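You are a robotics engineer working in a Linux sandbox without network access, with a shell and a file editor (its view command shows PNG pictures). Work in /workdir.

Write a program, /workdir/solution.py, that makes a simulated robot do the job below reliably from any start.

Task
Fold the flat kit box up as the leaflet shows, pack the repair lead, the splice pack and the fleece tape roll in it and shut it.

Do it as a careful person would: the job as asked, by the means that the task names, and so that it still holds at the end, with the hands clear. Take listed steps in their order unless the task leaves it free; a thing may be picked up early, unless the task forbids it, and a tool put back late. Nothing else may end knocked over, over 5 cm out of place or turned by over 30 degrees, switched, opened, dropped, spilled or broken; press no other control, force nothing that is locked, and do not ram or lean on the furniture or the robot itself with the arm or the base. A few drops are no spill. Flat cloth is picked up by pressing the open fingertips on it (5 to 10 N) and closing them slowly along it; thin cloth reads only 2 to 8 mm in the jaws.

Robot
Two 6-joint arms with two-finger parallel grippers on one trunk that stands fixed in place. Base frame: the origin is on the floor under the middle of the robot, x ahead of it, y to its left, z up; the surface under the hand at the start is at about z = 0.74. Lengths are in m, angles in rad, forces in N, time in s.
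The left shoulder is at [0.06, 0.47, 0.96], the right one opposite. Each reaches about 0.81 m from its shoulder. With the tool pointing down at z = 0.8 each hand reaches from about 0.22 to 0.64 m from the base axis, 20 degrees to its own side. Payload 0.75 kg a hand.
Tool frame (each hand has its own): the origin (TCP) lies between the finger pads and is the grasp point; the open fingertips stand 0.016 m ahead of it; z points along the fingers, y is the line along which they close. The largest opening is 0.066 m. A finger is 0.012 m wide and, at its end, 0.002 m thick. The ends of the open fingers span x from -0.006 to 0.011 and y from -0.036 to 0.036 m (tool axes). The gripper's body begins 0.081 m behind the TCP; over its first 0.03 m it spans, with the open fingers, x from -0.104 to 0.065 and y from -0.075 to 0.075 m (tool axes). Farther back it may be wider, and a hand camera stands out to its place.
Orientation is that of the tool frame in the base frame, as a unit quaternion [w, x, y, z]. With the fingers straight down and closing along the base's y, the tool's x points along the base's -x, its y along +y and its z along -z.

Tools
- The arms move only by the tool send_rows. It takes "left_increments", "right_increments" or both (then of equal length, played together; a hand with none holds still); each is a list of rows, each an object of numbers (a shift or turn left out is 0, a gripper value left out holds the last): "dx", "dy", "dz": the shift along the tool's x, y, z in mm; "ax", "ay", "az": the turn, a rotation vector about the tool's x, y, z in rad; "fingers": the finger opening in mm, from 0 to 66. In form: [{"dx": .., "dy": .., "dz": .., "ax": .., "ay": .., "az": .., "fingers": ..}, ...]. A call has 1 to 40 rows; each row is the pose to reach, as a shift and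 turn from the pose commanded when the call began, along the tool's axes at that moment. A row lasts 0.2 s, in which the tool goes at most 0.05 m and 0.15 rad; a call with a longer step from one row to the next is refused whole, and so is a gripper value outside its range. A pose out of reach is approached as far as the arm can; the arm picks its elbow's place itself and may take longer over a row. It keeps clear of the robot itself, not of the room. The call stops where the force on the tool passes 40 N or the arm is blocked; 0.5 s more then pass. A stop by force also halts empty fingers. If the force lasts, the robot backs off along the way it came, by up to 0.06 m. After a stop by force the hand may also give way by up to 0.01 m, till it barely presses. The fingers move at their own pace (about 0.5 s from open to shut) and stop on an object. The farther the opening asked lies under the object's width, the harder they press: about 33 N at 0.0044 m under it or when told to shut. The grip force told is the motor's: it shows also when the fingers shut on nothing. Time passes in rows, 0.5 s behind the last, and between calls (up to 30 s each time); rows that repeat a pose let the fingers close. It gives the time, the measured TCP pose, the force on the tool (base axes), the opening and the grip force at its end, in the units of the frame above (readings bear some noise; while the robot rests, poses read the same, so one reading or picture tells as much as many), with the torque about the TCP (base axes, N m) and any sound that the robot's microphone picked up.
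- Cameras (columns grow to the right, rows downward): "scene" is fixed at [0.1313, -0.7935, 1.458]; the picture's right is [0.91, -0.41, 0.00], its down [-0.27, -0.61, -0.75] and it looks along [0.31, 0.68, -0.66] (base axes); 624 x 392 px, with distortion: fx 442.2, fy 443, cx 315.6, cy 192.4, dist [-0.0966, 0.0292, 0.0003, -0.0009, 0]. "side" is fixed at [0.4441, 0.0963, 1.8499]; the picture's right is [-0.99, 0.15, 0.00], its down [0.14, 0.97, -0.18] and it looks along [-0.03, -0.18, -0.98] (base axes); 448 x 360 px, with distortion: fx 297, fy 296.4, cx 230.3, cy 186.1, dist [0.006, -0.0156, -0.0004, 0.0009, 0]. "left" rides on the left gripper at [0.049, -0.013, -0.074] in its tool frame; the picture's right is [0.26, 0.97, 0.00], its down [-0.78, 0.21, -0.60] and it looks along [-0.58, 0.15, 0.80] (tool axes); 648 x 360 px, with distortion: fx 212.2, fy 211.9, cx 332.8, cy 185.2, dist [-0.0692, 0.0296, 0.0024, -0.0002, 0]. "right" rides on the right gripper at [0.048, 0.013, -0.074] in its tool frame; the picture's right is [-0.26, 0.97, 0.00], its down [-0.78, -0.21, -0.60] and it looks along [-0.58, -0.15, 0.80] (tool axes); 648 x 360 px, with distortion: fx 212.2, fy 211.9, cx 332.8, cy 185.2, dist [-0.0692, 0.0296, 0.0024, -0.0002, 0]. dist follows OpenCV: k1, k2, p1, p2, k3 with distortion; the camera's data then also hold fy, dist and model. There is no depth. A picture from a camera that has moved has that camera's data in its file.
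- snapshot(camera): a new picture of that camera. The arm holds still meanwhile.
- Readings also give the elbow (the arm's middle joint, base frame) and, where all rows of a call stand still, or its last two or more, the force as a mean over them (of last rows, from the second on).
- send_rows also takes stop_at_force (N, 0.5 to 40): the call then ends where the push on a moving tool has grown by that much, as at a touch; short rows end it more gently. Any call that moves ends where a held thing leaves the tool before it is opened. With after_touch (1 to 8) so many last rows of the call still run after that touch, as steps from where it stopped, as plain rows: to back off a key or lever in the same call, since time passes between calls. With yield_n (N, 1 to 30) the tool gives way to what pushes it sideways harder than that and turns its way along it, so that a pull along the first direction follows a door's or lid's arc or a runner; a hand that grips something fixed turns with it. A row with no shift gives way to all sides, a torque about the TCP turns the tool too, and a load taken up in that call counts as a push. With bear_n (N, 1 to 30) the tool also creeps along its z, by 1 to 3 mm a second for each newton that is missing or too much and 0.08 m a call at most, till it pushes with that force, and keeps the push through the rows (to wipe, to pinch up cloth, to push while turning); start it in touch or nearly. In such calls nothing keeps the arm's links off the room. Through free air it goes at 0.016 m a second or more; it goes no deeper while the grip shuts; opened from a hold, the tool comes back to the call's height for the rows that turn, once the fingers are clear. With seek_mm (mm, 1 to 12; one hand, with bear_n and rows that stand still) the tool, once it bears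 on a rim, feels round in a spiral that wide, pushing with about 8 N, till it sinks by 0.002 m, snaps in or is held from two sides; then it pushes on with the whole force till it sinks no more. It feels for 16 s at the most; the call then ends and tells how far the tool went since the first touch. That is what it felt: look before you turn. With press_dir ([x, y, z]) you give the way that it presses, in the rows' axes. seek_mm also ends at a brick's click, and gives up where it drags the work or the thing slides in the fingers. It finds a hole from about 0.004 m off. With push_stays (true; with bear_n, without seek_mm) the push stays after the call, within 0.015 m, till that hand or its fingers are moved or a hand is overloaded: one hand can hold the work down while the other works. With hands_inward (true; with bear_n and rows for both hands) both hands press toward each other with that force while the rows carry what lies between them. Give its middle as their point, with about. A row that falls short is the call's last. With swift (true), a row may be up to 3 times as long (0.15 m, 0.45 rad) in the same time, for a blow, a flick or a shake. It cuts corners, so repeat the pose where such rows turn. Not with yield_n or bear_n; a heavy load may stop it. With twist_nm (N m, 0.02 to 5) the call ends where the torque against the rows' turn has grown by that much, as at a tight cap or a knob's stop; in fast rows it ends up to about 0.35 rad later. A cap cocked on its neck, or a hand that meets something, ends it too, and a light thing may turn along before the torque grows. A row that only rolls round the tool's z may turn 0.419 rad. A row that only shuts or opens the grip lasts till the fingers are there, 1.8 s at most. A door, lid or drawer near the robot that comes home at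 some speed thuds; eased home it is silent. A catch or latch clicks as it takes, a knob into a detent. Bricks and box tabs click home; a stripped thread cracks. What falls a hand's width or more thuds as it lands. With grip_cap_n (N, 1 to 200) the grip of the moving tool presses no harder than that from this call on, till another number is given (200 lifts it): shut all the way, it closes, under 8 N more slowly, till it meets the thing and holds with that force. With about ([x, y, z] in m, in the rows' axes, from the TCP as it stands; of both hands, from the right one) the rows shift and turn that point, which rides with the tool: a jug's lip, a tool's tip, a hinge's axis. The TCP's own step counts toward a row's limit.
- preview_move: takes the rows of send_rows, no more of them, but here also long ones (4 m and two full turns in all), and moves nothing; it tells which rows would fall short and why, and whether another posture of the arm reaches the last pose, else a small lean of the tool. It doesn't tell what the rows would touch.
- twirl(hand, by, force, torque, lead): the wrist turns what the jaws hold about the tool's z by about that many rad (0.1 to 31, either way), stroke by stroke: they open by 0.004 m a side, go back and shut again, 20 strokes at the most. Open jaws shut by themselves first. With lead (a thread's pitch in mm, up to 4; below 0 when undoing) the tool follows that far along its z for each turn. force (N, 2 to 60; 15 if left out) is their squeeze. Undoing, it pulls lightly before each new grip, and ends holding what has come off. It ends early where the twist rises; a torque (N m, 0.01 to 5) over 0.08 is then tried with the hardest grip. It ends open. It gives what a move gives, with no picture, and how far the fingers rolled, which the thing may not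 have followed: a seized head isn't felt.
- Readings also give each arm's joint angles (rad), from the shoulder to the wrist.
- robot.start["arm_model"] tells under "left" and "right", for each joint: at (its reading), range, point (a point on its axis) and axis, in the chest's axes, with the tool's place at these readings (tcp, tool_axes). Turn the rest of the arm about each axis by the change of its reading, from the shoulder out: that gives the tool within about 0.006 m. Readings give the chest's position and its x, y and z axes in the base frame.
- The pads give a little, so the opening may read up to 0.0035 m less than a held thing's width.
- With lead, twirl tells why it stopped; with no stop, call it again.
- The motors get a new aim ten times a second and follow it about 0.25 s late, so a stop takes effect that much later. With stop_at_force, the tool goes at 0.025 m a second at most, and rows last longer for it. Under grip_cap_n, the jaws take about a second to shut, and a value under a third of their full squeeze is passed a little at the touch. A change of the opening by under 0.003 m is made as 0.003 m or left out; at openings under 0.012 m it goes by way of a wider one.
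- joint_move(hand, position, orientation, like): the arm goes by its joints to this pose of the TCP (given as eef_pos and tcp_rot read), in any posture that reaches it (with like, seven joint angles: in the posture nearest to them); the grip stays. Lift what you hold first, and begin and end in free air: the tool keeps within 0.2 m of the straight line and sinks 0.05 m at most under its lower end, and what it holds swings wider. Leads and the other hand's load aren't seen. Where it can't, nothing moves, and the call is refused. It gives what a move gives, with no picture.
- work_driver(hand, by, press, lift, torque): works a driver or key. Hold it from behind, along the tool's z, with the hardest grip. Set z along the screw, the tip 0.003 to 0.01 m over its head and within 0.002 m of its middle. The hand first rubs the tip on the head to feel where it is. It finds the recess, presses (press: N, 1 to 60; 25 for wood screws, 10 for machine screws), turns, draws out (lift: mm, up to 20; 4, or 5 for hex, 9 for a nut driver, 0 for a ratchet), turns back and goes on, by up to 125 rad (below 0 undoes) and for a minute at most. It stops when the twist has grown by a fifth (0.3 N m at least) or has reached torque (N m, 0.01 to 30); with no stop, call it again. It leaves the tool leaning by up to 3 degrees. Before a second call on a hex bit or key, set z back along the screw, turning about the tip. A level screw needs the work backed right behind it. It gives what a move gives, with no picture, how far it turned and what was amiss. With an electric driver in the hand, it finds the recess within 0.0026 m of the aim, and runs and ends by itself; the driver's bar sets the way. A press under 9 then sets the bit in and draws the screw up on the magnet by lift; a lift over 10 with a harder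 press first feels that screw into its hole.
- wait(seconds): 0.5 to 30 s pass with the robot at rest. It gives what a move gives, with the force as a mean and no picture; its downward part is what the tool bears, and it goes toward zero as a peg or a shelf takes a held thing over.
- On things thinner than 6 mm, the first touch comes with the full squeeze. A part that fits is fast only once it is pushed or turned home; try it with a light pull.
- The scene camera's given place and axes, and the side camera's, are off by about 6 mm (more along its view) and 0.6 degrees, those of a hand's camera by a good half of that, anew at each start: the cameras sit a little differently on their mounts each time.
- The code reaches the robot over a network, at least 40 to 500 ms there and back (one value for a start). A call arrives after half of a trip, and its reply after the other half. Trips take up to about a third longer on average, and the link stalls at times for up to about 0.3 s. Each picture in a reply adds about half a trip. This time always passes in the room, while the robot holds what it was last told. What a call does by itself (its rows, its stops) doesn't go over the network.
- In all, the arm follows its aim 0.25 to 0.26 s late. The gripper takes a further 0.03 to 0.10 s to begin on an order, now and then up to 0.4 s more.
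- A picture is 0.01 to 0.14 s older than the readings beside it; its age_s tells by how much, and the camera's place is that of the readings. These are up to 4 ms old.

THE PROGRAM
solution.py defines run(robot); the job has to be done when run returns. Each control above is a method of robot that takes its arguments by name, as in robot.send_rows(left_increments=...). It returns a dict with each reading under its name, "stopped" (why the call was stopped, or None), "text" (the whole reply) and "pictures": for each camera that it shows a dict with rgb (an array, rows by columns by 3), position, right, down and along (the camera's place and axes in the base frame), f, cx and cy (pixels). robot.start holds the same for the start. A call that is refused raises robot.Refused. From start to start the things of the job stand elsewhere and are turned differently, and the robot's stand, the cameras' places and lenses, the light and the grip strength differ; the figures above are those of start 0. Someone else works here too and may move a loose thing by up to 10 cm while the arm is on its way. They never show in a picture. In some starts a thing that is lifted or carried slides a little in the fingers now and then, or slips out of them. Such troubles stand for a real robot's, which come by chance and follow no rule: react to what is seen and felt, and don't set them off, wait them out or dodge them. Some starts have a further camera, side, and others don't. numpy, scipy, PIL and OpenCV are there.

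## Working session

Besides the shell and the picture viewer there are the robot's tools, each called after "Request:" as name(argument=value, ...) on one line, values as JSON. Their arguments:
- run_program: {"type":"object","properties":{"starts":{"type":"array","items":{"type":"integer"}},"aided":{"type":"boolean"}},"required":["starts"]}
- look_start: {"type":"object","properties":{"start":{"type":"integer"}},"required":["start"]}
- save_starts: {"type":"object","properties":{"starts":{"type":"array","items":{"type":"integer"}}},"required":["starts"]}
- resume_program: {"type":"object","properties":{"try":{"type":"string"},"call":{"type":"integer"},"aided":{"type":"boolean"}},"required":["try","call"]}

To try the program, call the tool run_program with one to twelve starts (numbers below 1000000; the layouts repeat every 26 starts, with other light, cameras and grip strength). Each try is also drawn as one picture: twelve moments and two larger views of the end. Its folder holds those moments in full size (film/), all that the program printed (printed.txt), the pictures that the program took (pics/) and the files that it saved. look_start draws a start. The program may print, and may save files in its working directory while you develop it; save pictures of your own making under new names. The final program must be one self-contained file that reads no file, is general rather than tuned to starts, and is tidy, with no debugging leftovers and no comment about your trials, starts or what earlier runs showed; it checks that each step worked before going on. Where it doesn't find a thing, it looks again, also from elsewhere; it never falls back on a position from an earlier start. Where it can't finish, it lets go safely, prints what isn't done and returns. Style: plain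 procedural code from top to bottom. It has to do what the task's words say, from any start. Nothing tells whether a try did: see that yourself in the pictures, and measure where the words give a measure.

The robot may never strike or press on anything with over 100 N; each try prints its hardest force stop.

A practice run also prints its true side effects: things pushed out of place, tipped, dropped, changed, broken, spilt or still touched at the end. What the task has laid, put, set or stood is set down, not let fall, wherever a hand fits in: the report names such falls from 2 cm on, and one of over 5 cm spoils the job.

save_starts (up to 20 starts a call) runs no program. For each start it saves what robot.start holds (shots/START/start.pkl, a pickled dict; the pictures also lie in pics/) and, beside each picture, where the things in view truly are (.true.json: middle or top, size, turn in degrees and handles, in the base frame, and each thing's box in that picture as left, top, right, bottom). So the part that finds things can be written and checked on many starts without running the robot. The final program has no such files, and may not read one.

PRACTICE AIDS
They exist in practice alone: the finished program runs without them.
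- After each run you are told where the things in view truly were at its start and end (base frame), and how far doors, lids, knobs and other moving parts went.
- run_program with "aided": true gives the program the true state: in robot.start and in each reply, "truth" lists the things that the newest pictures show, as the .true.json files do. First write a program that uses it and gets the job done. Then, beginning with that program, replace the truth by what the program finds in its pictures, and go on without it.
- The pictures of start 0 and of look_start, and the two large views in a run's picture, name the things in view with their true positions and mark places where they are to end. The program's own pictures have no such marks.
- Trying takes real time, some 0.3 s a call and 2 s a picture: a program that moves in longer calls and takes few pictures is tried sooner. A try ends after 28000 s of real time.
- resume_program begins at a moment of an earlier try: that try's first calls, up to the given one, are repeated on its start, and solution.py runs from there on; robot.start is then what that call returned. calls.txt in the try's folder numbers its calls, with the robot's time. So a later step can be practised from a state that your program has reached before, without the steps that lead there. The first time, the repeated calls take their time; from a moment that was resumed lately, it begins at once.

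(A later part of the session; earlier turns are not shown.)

View /workdir/v/a.png

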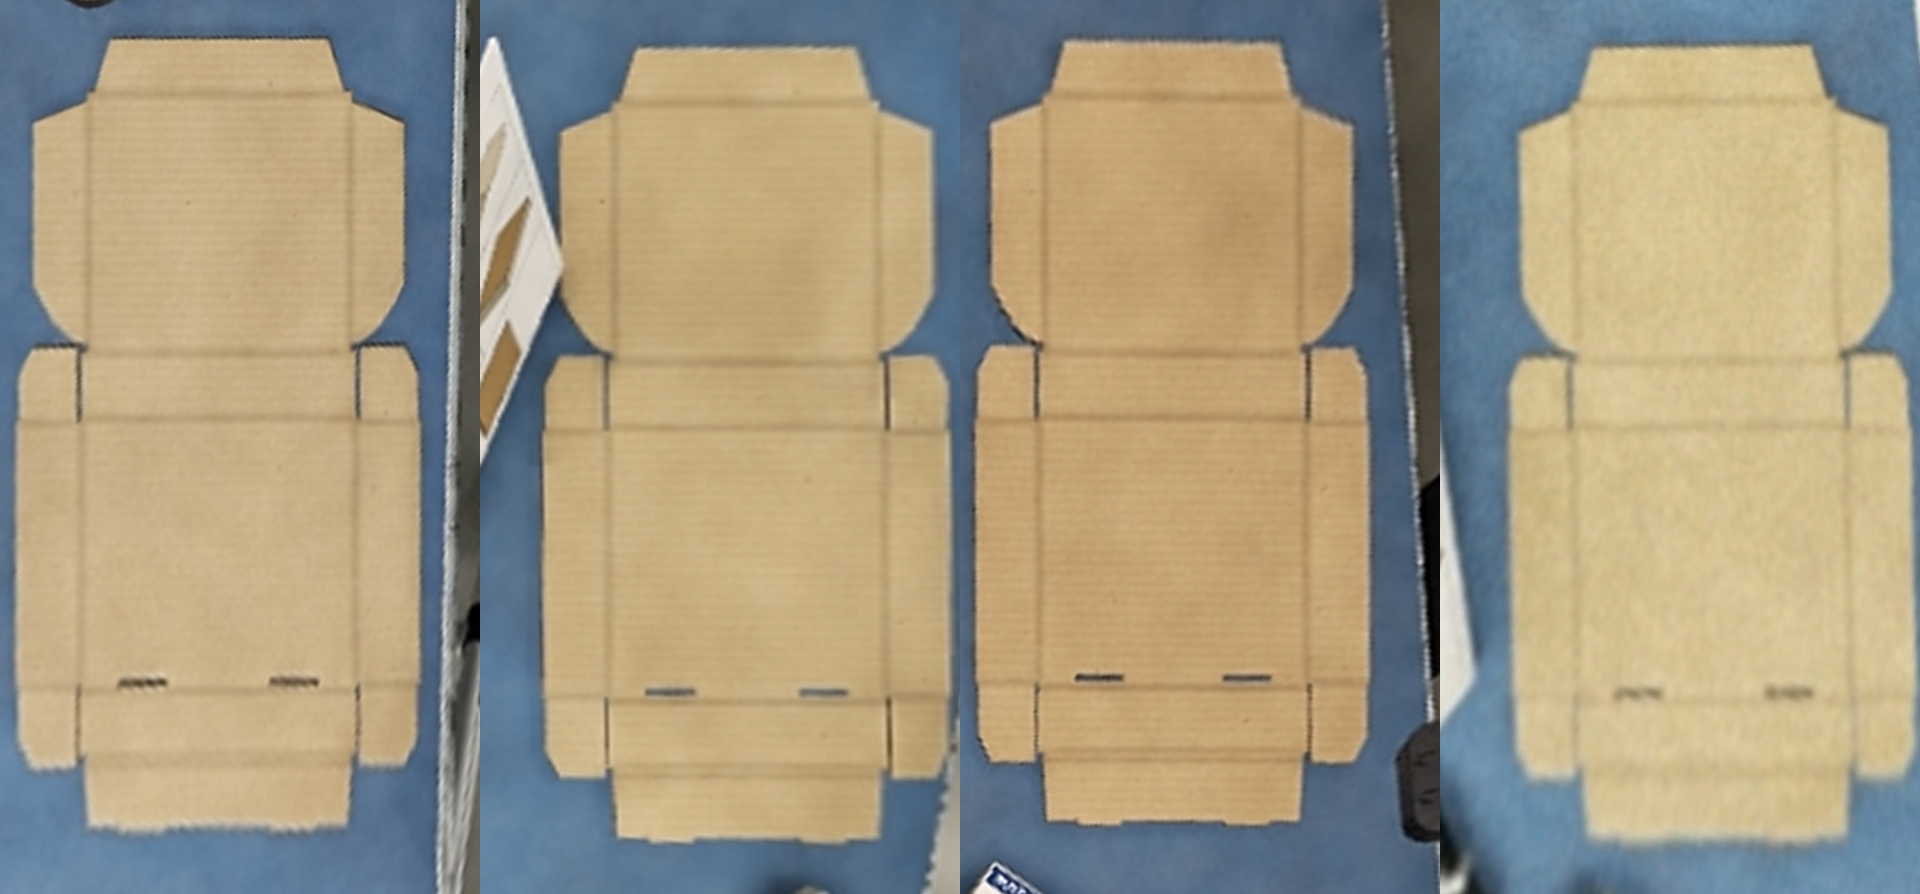

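Request:
run_program(starts=[0], aided=true)

```text
start 0: the program ran to its end; ended at 30 s after 22 calls; force stops 0; side effects: none; picture: runs/003_start0/film.png
truly, at the start (base frame, m): flat kit box middle [0.423, -0.054, 0.741], turned -179.0 degrees; repair lead middle [0.415, 0.324, 0.75], turned -129.0 degrees; flat kit box inside top [0.423, -0.056, 0.743], turned -179.0 degrees; splice pack middle [0.558, 0.316, 0.751], turned 127.0 degrees; fleece tape roll middle [0.518, -0.493, 0.749], turned 78.0 degrees; flat kit box inner wall middle [0.42, 0.126, 0.741], turned to 0.0 degrees (shut 90.0, open 0.0); flat kit box wall top middle [0.42, 0.099, 0.741], turned to -0.0 degrees (shut 90.0, open 0.0); flat kit box front wall middle [0.421, 0.072, 0.741], turned to -0.0 degrees (shut 90.0, open 0.0); flat kit box right front ear middle [0.295, 0.071, 0.741], turned to -0.0 degrees (shut 90.0, open 0.0); flat kit box left front ear middle [0.546, 0.076, 0.741], turned to -0.0 degrees (shut 90.0, open 0.0); flat kit box right back ear middle [0.3, -0.182, 0.741], turned to 0.0 degrees (shut 90.0, open 0.0); flat kit box right side middle [0.297, -0.057, 0.741], turned to 0.0 degrees (shut 90.0, open 0.0); flat kit box back wall middle [0.426, -0.18, 0.741], turned to -0.0 degrees (shut 90.0, open 0.0); flat kit box right lid wing middle [0.312, -0.306, 0.741], turned to 0.0 degrees (shut 90.0, open 0.0); flat kit box left side middle [0.549, -0.052, 0.741], turned to 0.0 degrees (shut 90.0, open 0.0); flat kit box lid middle [0.428, -0.3, 0.741], turned to 0.0 degrees (shut 90.0, open 0.0)
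truly, at the end (base frame, m): flat kit box middle [0.423, -0.054, 0.741], turned -179.0 degrees; repair lead middle [0.415, 0.324, 0.75], turned -129.0 degrees; flat kit box inside top [0.423, -0.056, 0.743], turned -179.0 degrees; splice pack middle [0.558, 0.316, 0.751], turned 127.0 degrees; fleece tape roll middle [0.518, -0.493, 0.749], turned 78.0 degrees; flat kit box inner wall middle [0.42, 0.126, 0.741], turned to 0.0 degrees (shut 90.0, open 0.0); flat kit box wall top middle [0.42, 0.099, 0.741], turned to -0.0 degrees (shut 90.0, open 0.0); flat kit box front wall middle [0.421, 0.072, 0.741], turned to -0.0 degrees (shut 90.0, open 0.0); flat kit box back wall middle [0.426, -0.18, 0.741], turned to -0.0 degrees (shut 90.0, open 0.0); flat kit box right front ear middle [0.295, 0.071, 0.741], turned to -0.0 degrees (shut 90.0, open 0.0); flat kit box right back ear middle [0.3, -0.182, 0.741], turned to 0.0 degrees (shut 90.0, open 0.0); flat kit box right side middle [0.297, -0.057, 0.741], turned to 0.0 degrees (shut 90.0, open 0.0); flat kit box left front ear middle [0.546, 0.076, 0.741], turned to -0.0 degrees (shut 90.0, open 0.0); flat kit box left back ear middle [0.551, -0.177, 0.741], turned to 0.0 degrees (shut 90.0, open 0.0); flat kit box left side middle [0.549, -0.052, 0.741], turned to 0.0 degrees (shut 90.0, open 0.0); flat kit box lid middle [0.428, -0.3, 0.741], turned to 0.0 degrees (shut 90.0, open 0.0)
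truly, parts that move: flat kit box inner wall turns from 90 (shut) to 0 (open) degrees: 0 at the start, 0 to 0 on the way, 0 at the end; flat kit box wall top turns from 90 (shut) to 0 (open) degrees: -0 at the start, -0 to -0 on the way, -0 at the end; flat kit box front wall turns from 90 (shut) to 0 (open) degrees: -0 at the start, -0 to -0 on the way, -0 at the end; flat kit box right front ear turns from 90 (shut) to 0 (open) degrees: -0 at the start, -0 to -0 on the way, -0 at the end; flat kit box left front ear turns from 90 (shut) to 0 (open) degrees: -0 at the start, -0 to -0 on the way, -0 at the end; flat kit box right back ear turns from 90 (shut) to 0 (open) degrees: 0 at the start, 0 to 0 on the way, 0 at the end; flat kit box right side turns from 90 (shut) to 0 (open) degrees: 0 at the start, 0 to 0 on the way, 0 at the end; flat kit box back wall turns from 90 (shut) to 0 (open) degrees: -0 at the start, -0 to -0 on the way, -0 at the end
 0.741], 'moves': 'turns', 'axis': [-1.0, -0.02, 0.0], 'pivot': [0.425, -0.156, 0.741], 'now': -0.0, 'shut_open': [90.0, 0.0]}, {'name': 'flat kit box inner wall', 'centre': [0.42, 0.126, 0.741], 'handles': [[0.419, 0.142, 0.741]], 'moves': 'turns', 'axis': [1.0, 0.02, 0.0], 'pivot': [0.42, 0.102, 0.741], 'now': 0.0, 'shut_open': [90.0, 0.0]}, {'name': 'flat kit box wall top', 'centre': [0.42, 0.099, 0.741], 'moves': 'turns', 'axis': [1.0, 0.02, 0.0], 'pivot': [0.42, 0.095, 0.741], 'now': -0.0, 'shut_open': [90.0, 0.0]}, {'name': 'kit box leaflet', 'centre': [0.75, -0.149, 0.873], 'size': [0.42, 0.193, 0.265], 'yaw': -89.0, 'tilt': 0, 'foot_top_z': [0.74, 1.005]}, {'name': 'flat kit box front wall', 'centre': [0.421, 0.072, 0.741], 'moves': 'turns', 'axis': [1.0, 0.02, 0.0], 'pivot': [0.421, 0.047, 0.741], 'now': -0.0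, 'shut_open': [90.0, 0.0]}, {'name': 'flat kit box left lid wing', 'centre': [0.544, -0.301, 0.741], 'handles': [[0.557, -0.312, 0.741]], 'moves': 'turns', 'axis': [0.02, -1.0, 0.0], 'pivot': [0.525, -0.299, 0.741], 'now': 0.0, 'shut_open': [90.0, 0.0]}, {'name': 'flat kit box right front ear', 'centre': [0.295, 0.071, 0.741], 'handles': [[0.299, 0.094, 0.741]], 'moves': 'turns', 'axis': [1.0, 0.02, 0.0], 'pivot': [0.295, 0.042, 0.741], 'now': -0.0, 'shut_open': [90.0, 0.0]}, {'name': 'flat kit box left front ear', 'centre': [0.546, 0.076, 0.741], 'handles': [[0.536, 0.098, 0.741]], 'moves': 'turns', 'axis': [1.0, 0.02, 0.0], 'pivot': [0.547, 0.046, 0.741], 'now': -0.0, 'shut_open': [90.0, 0.0]}, {'name': 'flat kit box lid', 'centre': [0.428, -0.3, 0.741], 'moves': 'turns', 'axis': [-1.0, -0.02, 0.0], 'pivot': [0.426, -0.204, 0.741], 'now': 0.0, 'shut_open': [90.0, 0.0]}]
GO right [0.6, -0.2, 0.93] 4 real 0.45 [] err [ -2.1   2.6 -20.7] [-0.66  2.24 -0.22]
GO right [0.6, -0.1, 0.93] 4 real 0.38 [] err [ -2.3 -40.1  -3.8] [-0.23  0.86 -0.03]
GO right [0.6, 0.0, 0.93] 4 real 0.31 [] err [  -2.  -139.6  -22.2] [-0.92  1.9  -0.02]
GO right [0.57, -0.1, 0.86] 5 real 2.21 [] err [  -7.1 -138.1  -19.9] [-0.57  2.13 -0.09]
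GO right [0.57, -0.22, 0.86] 4 real 0.45 [] err [  -4.2 -134.9  -16.3] [0.   1.79 0.  ]
GO right [0.4, -0.05, 0.9] 9 real 0.65 [] err [  -3.3 -142.1  -14.6] [-0.8   1.38  0.23]
GO left [0.4, 0.15, 0.9] 17 real 1.0 [] err [ 1.7 -2.3  7.9] [-0.58 -0.92 -0.02]
GO right [0.4, 0.0, 0.92] 16 real 0.97 [] err [  -1.6 -140.     3.5] [ 0.32 -0.32 -0.65]
GO right [0.4, 0.0, 0.92] 1 real 0.42 [] err [  -1.5 -139.4    2.7] [ 0.16 -0.16  0.16]
```

```bash
cd /workdir; ls runs/* runs/003_start0/pics runs/003_start0/film; cut -c1-400 runs/003_start0/printed.txt | head -70; cat runs/003_start0/calls.txt | cut -c1-200; python3 -c "
import cv2,glob,numpy as np
f=sorted(glob.glob('runs/003_start0/pics/*.png')); print(f)
f=[a for a in f if '000_' not in a]
ims=[cv2.imread(a)[::-1,::-1] for a in f]
while len(ims)%3: ims.append(ims[0]*0)
cv2.imwrite('v/a.jpg',np.vstack([np.hstack(ims[i:i+3]) for i in range(0,len(ims),3)]))
"
```

```text
runs/003_start0:
calls.txt
film
film.png
pics
printed.txt
solution.py

runs/003_start0/film:
00_0s.png
01_0s.png
02_7s.png
03_7s.png
04_13s.png
05_13s.png
06_21s.png
07_21s.png
08_26s.png
09_26s.png
10_30s.png
11_30s.png

runs/003_start0/pics:
000_left.json
000_left.png
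000_right.json
000_right.png
000_scene.json
000_scene.png
000_side.json
000_side.png
002_right.json
002_right.png
004_right.json
004_right.png
007_right.json
007_right.png
009_right.json
009_right.png
011_right.json
011_right.png
014_right.json
014_right.png
016_right.json
016_right.png
019_left.json
019_left.png
021_left.json
021_left.png
023_right.json
023_right.png
025_left.json
025_left.png
026_right.json
026_right.png
['Refused', 'start']
GO right [0.52, -0.13, 0.93] 8 real 0.54 [] err [-0.5  1.4  5.6] [ 0.34 -0.23 -0.23]
clock: 2.3
left_eef_pos: [0.3872, 0.1565, 0.9808]
left_tcp_rot: [-0.006, 0.001, 1.0, 0.004]
left_wrist_force: [-1.7, 0.7, -1.5]
left_moment: [-0.12, -0.23, 0.02]
left_grip_width: 0.066
left_grasp_force: 0.0
left_joint angles: [0.763, 0.351, 0.0, 1.356, 0.003, 1.449, 0.761]
left_elbow: [0.175, 0.3602, 1.2208]
right_eef_pos: [0.5195, -0.1286, 0.9356]
right_tcp_rot: [0.002, 0.002, 1.0, 0.003]
right_wrist_force: [-20.2, -15.0, -4.9]
right_moment: [0.03, -0.19, -0.02]
right_grip_width: 0.066
right_grasp_force: 0.1
right_joint angles: [0.639, 0.915, 0.0, 0.525, 0.002, 1.696, 0.641]
right_elbow: [0.2801, -0.3071, 1.096]
right joints allow a turn about the tool's z of: [2.269, -3.665]
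chest position: [-0.0, -0.0001, 0.9599]
chest axes: [[1.0, 0.0, 0.0], [0.0, 1.0, 0.0], [0.0, 0.0, 1.0]]
dict_keys(['stopped', 'text', 'clock', 'left_eef_pos', 'left_tcp_rot', 'left_wrist_force', 'left_moment', 'left_grip_width', 'left_grasp_force', 'left_joint angles', 'left_elbow', 'right_eef_pos', 'right_tcp_rot', 'right_wrist_force', 'right_moment', 'right_grip_width', 'right_grasp_force', 'right_joint angles', 'right_elbow', "right joints allow a turn about the tool's z of", 'chest position', 'c
0.5304803848266602
taken
[{'name': 'flat kit box', 'centre': [0.423, -0.054, 0.741], 'size': [0.203, 0.203, 0.003], 'yaw': -179.0, 'tilt': 0, 'foot_top_z': [0.74, 0.743]}, {'name': 'repair lead', 'centre': [0.415, 0.324, 0.75], 'size': [0.142, 0.038, 0.02], 'yaw': -129.0, 'tilt': 0, 'foot_top_z': [0.74, 0.76]}, {'name': 'flat kit box inside', 'top': [0.423, -0.056, 0.743], 'size': [0.176, 0.166], 'yaw': -179.0}, {'name': 
GO right [0.6, -0.2, 0.93] 4 real 0.45 [] err [ -2.1   2.6 -20.7] [-0.66  2.24 -0.22]
GO right [0.6, -0.1, 0.93] 4 real 0.38 [] err [ -2.3 -40.1  -3.8] [-0.23  0.86 -0.03]
GO right [0.6, 0.0, 0.93] 4 real 0.31 [] err [  -2.  -139.6  -22.2] [-0.92  1.9  -0.02]
GO right [0.57, -0.1, 0.86] 5 real 2.21 [] err [  -7.1 -138.1  -19.9] [-0.57  2.13 -0.09]
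GO right [0.57, -0.22, 0.86] 4 real 0.45 [] err [  -4.2 -134.9  -16.3] [0.   1.79 0.  ]
GO right [0.4, -0.05, 0.9] 9 real 0.65 [] err [  -3.3 -142.1  -14.6] [-0.8   1.38  0.23]
GO left [0.4, 0.15, 0.9] 17 real 1.0 [] err [ 1.7 -2.3  7.9] [-0.58 -0.92 -0.02]
GO right [0.4, 0.0, 0.92] 16 real 0.97 [] err [  -1.6 -140.     3.5] [ 0.32 -0.32 -0.65]
GO right [0.4, 0.0, 0.92] 1 real 0.42 [] err [  -1.5 -139.4    2.7] [ 0.16 -0.16  0.16]
1 2.3 s send_rows
2 2.7 s snapshot
3 4.6 s send_rows
4 5.0 s snapshot
5 6.6 s send_rows
6 7.0 s snapshot
7 8.3 s send_rows
8 8.7 s snapshot
9 10.9 s send_rows
10 11.3 s snapshot
11 13.2 s send_rows
12 13.6 s snapshot
13 16.5 s send_rows
14 16.9 s snapshot
15 21.5 s send_rows
16 21.9 s snapshot
17 26.1 s send_rows
18 26.5 s snapshot
19 27.1 s snapshot
20 28.9 s send_rows
21 29.4 s snapshot
22 29.9 s snapshot
['runs/003_start0/pics/000_left.png', 'runs/003_start0/pics/000_right.png', 'runs/003_start0/pics/000_scene.png', 'runs/003_start0/pics/000_side.png', 'runs/003_start0/pics/002_right.png', 'runs/003_start0/pics/004_right.png', 'runs/003_start0/pics/007_right.png', 'runs/003_start0/pics/009_right.png', 'runs/003_start0/pics/011_right.png', 'runs/003_start0/pics/014_right.png', 'runs/003_start0/pics/016_right.png', 'runs/003_start0/pics/019_left.png', 'runs/003_start0/pics/021_left.png', 'runs/003_start0/pics/023_right.png', 'runs/003_start0/pics/025_left.png', 'runs/003_start0/pics/026_right.png']
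```

View /workdir/v/a.jpg

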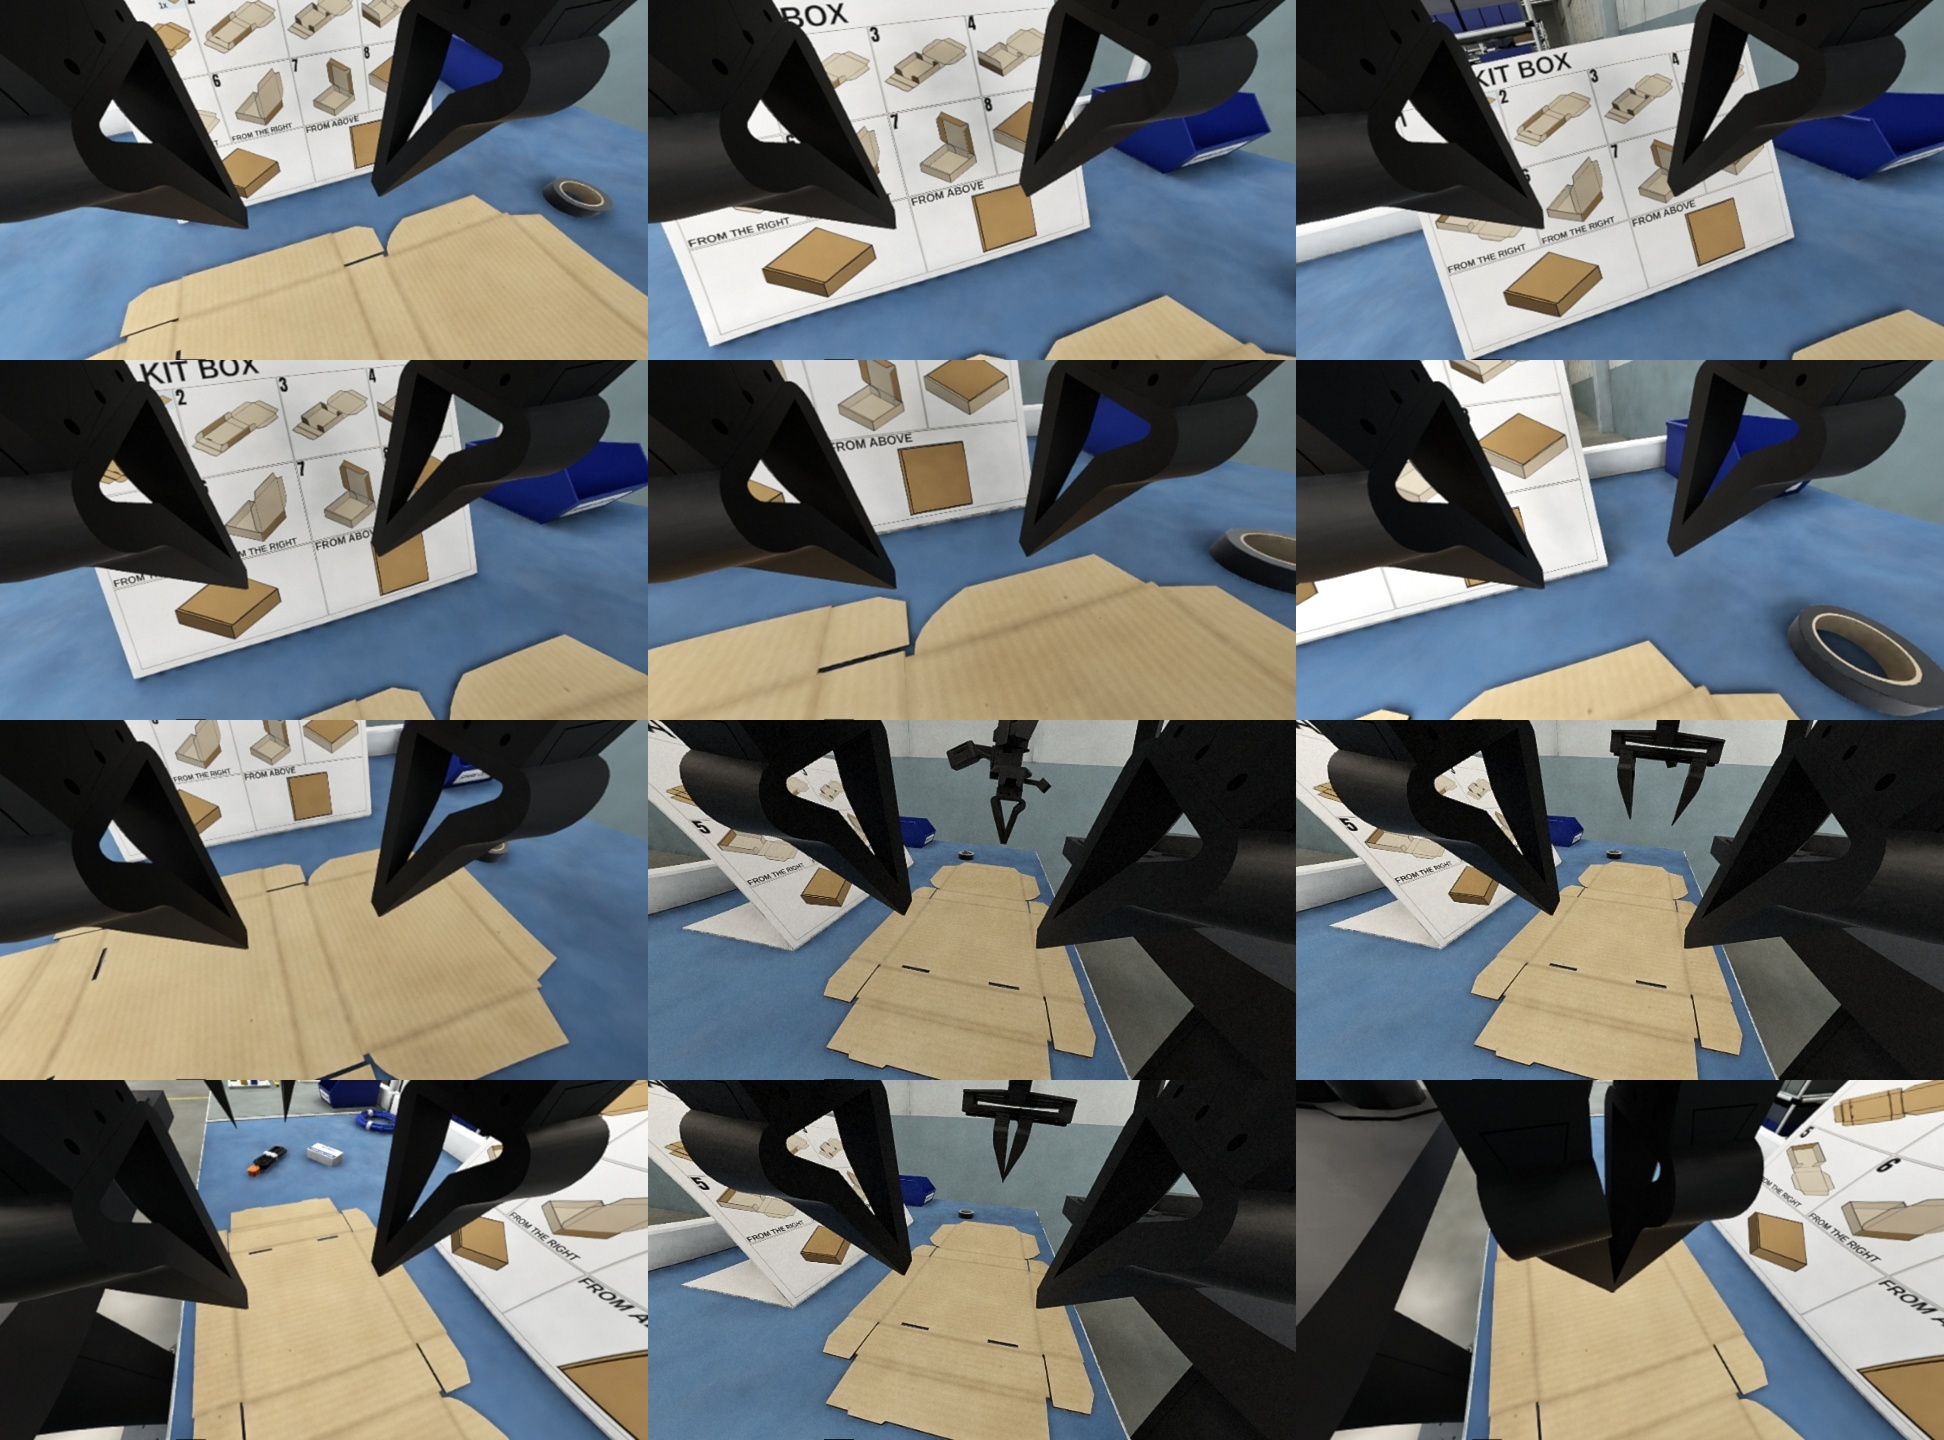

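```bash
cd /workdir; python3 -c "
import pickle, numpy as np, json
for s in range(0,26,2):
    d=pickle.load(open(f'shots/{s}/start.pkl','rb'))
    m=d['arm_model']['left']; P=np.array(m['point'])
    p=d['pictures']['left']
    print(s,d['chest position'],P[1],np.array(d['arm_model']['right']['point'][1]),np.round([np.linalg.norm(P[3]-P[1]),np.linalg.norm(P[5]-P[3]),np.linalg.norm(m['tcp']-P[5])],4),p['f'],p['cx'],p['cy'],p['dist'],p['rgb'].shape,d['pictures']['side']['rgb'].shape)
import glob
for s in range(26):
    for f in glob.glob(f'shots/{s}/pics/*.true.json'):
        for t in json.load(open(f))['things']:
            if not t['name'].startswith('flat') and t['name'] not in ('repair lead','splice pack','fleece tape roll'): print(s,t)
"; cat runs/003_start0/pics/002_right.json; grep -n "short\|reach" runs/003_start0/printed.txt | head
```

```text
0 [-0.0, -0.0001, 0.9599] [0.06 0.47 0.  ] [ 0.06 -0.47  0.  ] [0.3058 0.3001 0.1997] 212.2 332.8 185.2 [-0.0692  0.0296  0.0024 -0.0002  0.    ] (360, 648, 3) (360, 448, 3)
2 [-0.0002, 0.0002, 0.9599] [0.06 0.47 0.  ] [ 0.06 -0.47  0.  ] [0.3058 0.3    0.1997] 212.2 332.8 185.2 [-0.0692  0.0296  0.0024 -0.0002  0.    ] (360, 648, 3) (360, 448, 3)
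4 [0.0003, -0.0, 0.9599] [0.06 0.47 0.  ] [ 0.06 -0.47  0.  ] [0.3058 0.3    0.1997] 212.2 332.8 185.2 [-0.0692  0.0296  0.0024 -0.0002  0.    ] (360, 648, 3) (360, 448, 3)
6 [0.0001, 0.0001, 0.9599] [0.06 0.47 0.  ] [ 0.06 -0.47  0.  ] [0.3058 0.3    0.1997] 212.2 332.8 185.2 [-0.0692  0.0296  0.0024 -0.0002  0.    ] (360, 648, 3) (360, 448, 3)
8 [-0.0001, -0.0, 0.9599] [0.06 0.47 0.  ] [ 0.06 -0.47  0.  ] [0.3059 0.3    0.1997] 212.2 332.8 185.2 [-0.0692  0.0296  0.0024 -0.0002  0.    ] (360, 648, 3) (360, 448, 3)
10 [0.0001, 0.0, 0.96] [0.06 0.47 0.  ] [ 0.06 -0.47  0.  ] [0.3058 0.3001 0.1997] 212.2 332.8 185.2 [-0.0692  0.0296  0.0024 -0.0002  0.    ] (360, 648, 3) (360, 448, 3)
12 [0.0001, -0.0001, 0.9599] [0.06 0.47 0.  ] [ 0.06 -0.47  0.  ] [0.3059 0.3    0.1997] 212.2 332.8 185.2 [-0.0692  0.0296  0.0024 -0.0002  0.    ] (360, 648, 3) (360, 448, 3)
14 [-0.0, 0.0, 0.96] [0.06 0.47 0.  ] [ 0.06 -0.47  0.  ] [0.3059 0.3    0.1997] 212.2 332.8 185.2 [-0.0692  0.0296  0.0024 -0.0002  0.    ] (360, 648, 3) (360, 448, 3)
16 [-0.0002, -0.0001, 0.9601] [0.06 0.47 0.  ] [ 0.06 -0.47  0.  ] [0.3058 0.3    0.1997] 212.2 332.8 185.2 [-0.0692  0.0296  0.0024 -0.0002  0.    ] (360, 648, 3) (360, 448, 3)
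18 [0.0, 0.0002, 0.96] [0.06 0.47 0.  ] [ 0.06 -0.47  0.  ] [0.3059 0.3    0.1997] 212.2 332.8 185.2 [-0.0692  0.0296  0.0024 -0.0002  0.    ] (360, 648, 3) (360, 448, 3)
20 [0.0001, -0.0, 0.96] [0.06 0.47 0.  ] [ 0.06 -0.47  0.  ] [0.3059 0.3    0.1997] 212.2 332.8 185.2 [-0.0692  0.0296  0.0024 -0.0002  0.    ] (360, 648, 3) (360, 448, 3)
22 [0.0, 0.0001, 0.96] [0.06 0.47 0.  ] [ 0.06 -0.47  0.  ] [0.3058 0.3001 0.1997] 212.2 332.8 185.2 [-0.0692  0.0296  0.0024 -0.0002  0.    ] (360, 648, 3) (360, 448, 3)
24 [-0.0001, -0.0001, 0.96] [0.06 0.47 0.  ] [ 0.06 -0.47  0.  ] [0.3058 0.3001 0.1997] 212.2 332.8 185.2 [-0.0692  0.0296  0.0024 -0.0002  0.    ] (360, 648, 3) (360, 448, 3)
{"position": [0.4723, -0.115, 1.0123], "right": [0.2576, 0.9662, 0.0138], "down": [0.771, -0.214, 0.5997], "along": [0.5824, -0.1439, -0.8001], "f": 212.2, "cx": 332.8, "cy": 185.2, "fy": 211.9, "dist": [-0.0692, 0.0296, 0.0024, -0.0002, 0], "model": "radial", "age_s": 0.097}
```

```bash
mkdir -p /workdir/src; cd /workdir; cat > src/lib0.py <<'E'
import numpy as np, time, pickle
from scipy.spatial.transform import Rotation as Rot
HANDS=('left','right')
SIGN={'left':-1.0,'right':1.0}
SHOULDER={'left':np.array([0.06,0.47,0.96]),'right':np.array([0.06,-0.47,0.96])}
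DOWN=np.diag([-1.,1,-1])
W={}
LOG=[]
def rv(v): return Rot.from_rotvec(np.asarray(v,float)).as_matrix()
def rx(a): return rv([a,0,0])
def ry(a): return rv([0,a,0])
def rz(a): return rv([0,0,a])
def logR(R): return Rot.from_matrix(R).as_rotvec()
def quatR(q): return Rot.from_quat([q[1],q[2],q[3],q[0]]).as_matrix()
def fk(h,q):
    s=SIGN[h]; R2=rz(s*q[0])@ry(q[1]); R4=R2@ry(q[2]); R6=R4@rz(s*q[3])@ry(q[4])
    return SHOULDER[h]+R2@[0.06,0,0.3]+R4[:,2]*0.3+R6[:,2]*0.1997, R6@rz(s*q[5])
def ik(h,p,R):
    s=SIGN[h]; w=p-R[:,2]*0.1997-SHOULDER[h]; d=np.linalg.norm(w); L1=np.hypot(0.06,0.3); L2=0.3; k=np.arctan2(0.06,0.3)
    psi=np.arctan2(w[1],w[0]); c=np.clip((d*d-L1*L1-L2*L2)/(2*L1*L2),-1,1); e=np.arccos(c)
    a=np.arctan2(np.hypot(w[0],w[1]),w[2])-np.arctan2(L2*np.sin(e),L1+L2*c)
    q2=a-k; q4=e+k
    M=(rz(psi)@ry(q2+q4)).T@R
    q6=np.arccos(np.clip(M[2,2],-1,1)); q5=np.arctan2(M[1,2],M[0,2]); q7=np.arctan2(M[2,1],-M[2,0])
    return np.array([s*psi,q2,q4,s*q5,q6,s*q7]),d
def joints(h,r=None):
    q=np.array((r or W['now'])[h+'_joint angles']); return q[[0,1,3,4,5,6]]
def read(h,r=None):
    r=r or W['now']; return np.array(r[h+'_eef_pos']),quatR(r[h+'_tcp_rot'])
def force(h): return np.array(W['now'][h+'_wrist_force'])
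def begin(robot):
    W['robot']=robot; W['now']=robot.start; W['n']=0
    W['cmd']={h:read(h) for h in HANDS}
def slim(r): return {k:v for k,v in r.items() if k not in('pictures','arm_model')}
def snap(cam):
    r=W['robot'].snapshot(camera=cam); W['n']+=1
    if 'truth' in r: W['truth']=r['truth']
    LOG.append(('snap',cam,r['pictures'][cam],slim(W['now']),r.get('truth')))
    return r['pictures'][cam]
def play(paths,fingers={},**kw):
    n=max(len(p) for p in paths.values())
    for i in range(0,n,40):
        args={}; ends={}
        for h,path in paths.items():
            p0,R0=W['cmd'][h]; rows=[]
            for j in range(i,min(n,i+40)):
                p,R=path[min(j,len(path)-1)][:2]; d=R0.T@(p-p0)*1e3; w=logR(R0.T@R)
                row=dict(zip(('dx','dy','dz','ax','ay','az'),map(float,np.r_[d,w])))
                if len(path[min(j,len(path)-1)])>2: row['fingers']=float(path[min(j,len(path)-1)][2])
                elif h in fingers: row['fingers']=float(fingers[h])
                rows.append(row)
            args[h+'_increments']=rows; ends[h]=(p,R)
        r=W['robot'].send_rows(**args,**kw); W['now']=r; W['n']+=1
        for h in paths: W['cmd'][h]=ends[h]
        LOG.append(('move',dict(W['cmd']),slim(r),kw))
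        extra=[l for l in r['text'].split('\n') if not l.startswith(('left_','right_','clock','chest','left joints','right joints'))]
        if extra or r['stopped']: print('  call',W['n'],'stopped',r['stopped'],extra)
        if r['stopped']:
            for h in paths: W['cmd'][h]=read(h)
            break
    return r
def line(a,b,step=0.035,turn=0.12):
    w=logR(b[1]@a[1].T); n=int(max(np.linalg.norm(b[0]-a[0])/step,np.linalg.norm(w)/turn))+1
    return [(a[0]+(b[0]-a[0])*t,rv(w*t)@a[1]) for t in np.arange(1,n+1)/n]
def go(h,p,R=None,f=None,step=0.035,**kw):
    R=W['cmd'][h][1] if R is None else R
    return play({h:line(W['cmd'][h],(np.array(p,float),R),step)},{} if f is None else {h:f},**kw)
def err(h):
    p,R=read(h); c=W['cmd'][h]
    return '%s err %s rot %s F %s w %.1f'%(h,np.round((p-c[0])*1e3,1),np.round(np.degrees(logR(R@c[1].T)),1),force(h),W['now'][h+'_grip_width']*1e3)
def save(): pickle.dump(LOG,open('log.pkl','wb'))
E
cat > src/e1.py <<'E'
def run(robot):
    begin(robot); rng=np.random.default_rng(1)
    LOG.append(('start',robot.start))
    go('left',[0.3,0.35,1.05],DOWN)
    for h in ('right','left'):
        s=SIGN[h]
        for i in range(16):
            while True:
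                p=np.array([rng.uniform(0.3,0.5),-s*rng.uniform(-0.05,0.25),rng.uniform(0.80,0.93)])
                R=rz(s*rng.uniform(0.7,2.0))@ry(-rng.uniform(-0.1,0.6))@rx(rng.uniform(-.5,.5))@DOWN
                q,d=ik(h,p,R)
                if d<0.58 and q[4]<2.1 and q[4]>0.4: break
            go(h,p,R); print(err(h),np.round(joints(h)-q,3),np.round((fk(h,joints(h))[0]-read(h)[0])*1e3,1)); snap(h)
        go(h,[0.3,-s*0.35,1.05],DOWN)
    snap('scene');snap('side')
    save()
E
cat src/lib0.py src/e1.py > solution.py
```

```text
(no output)
```

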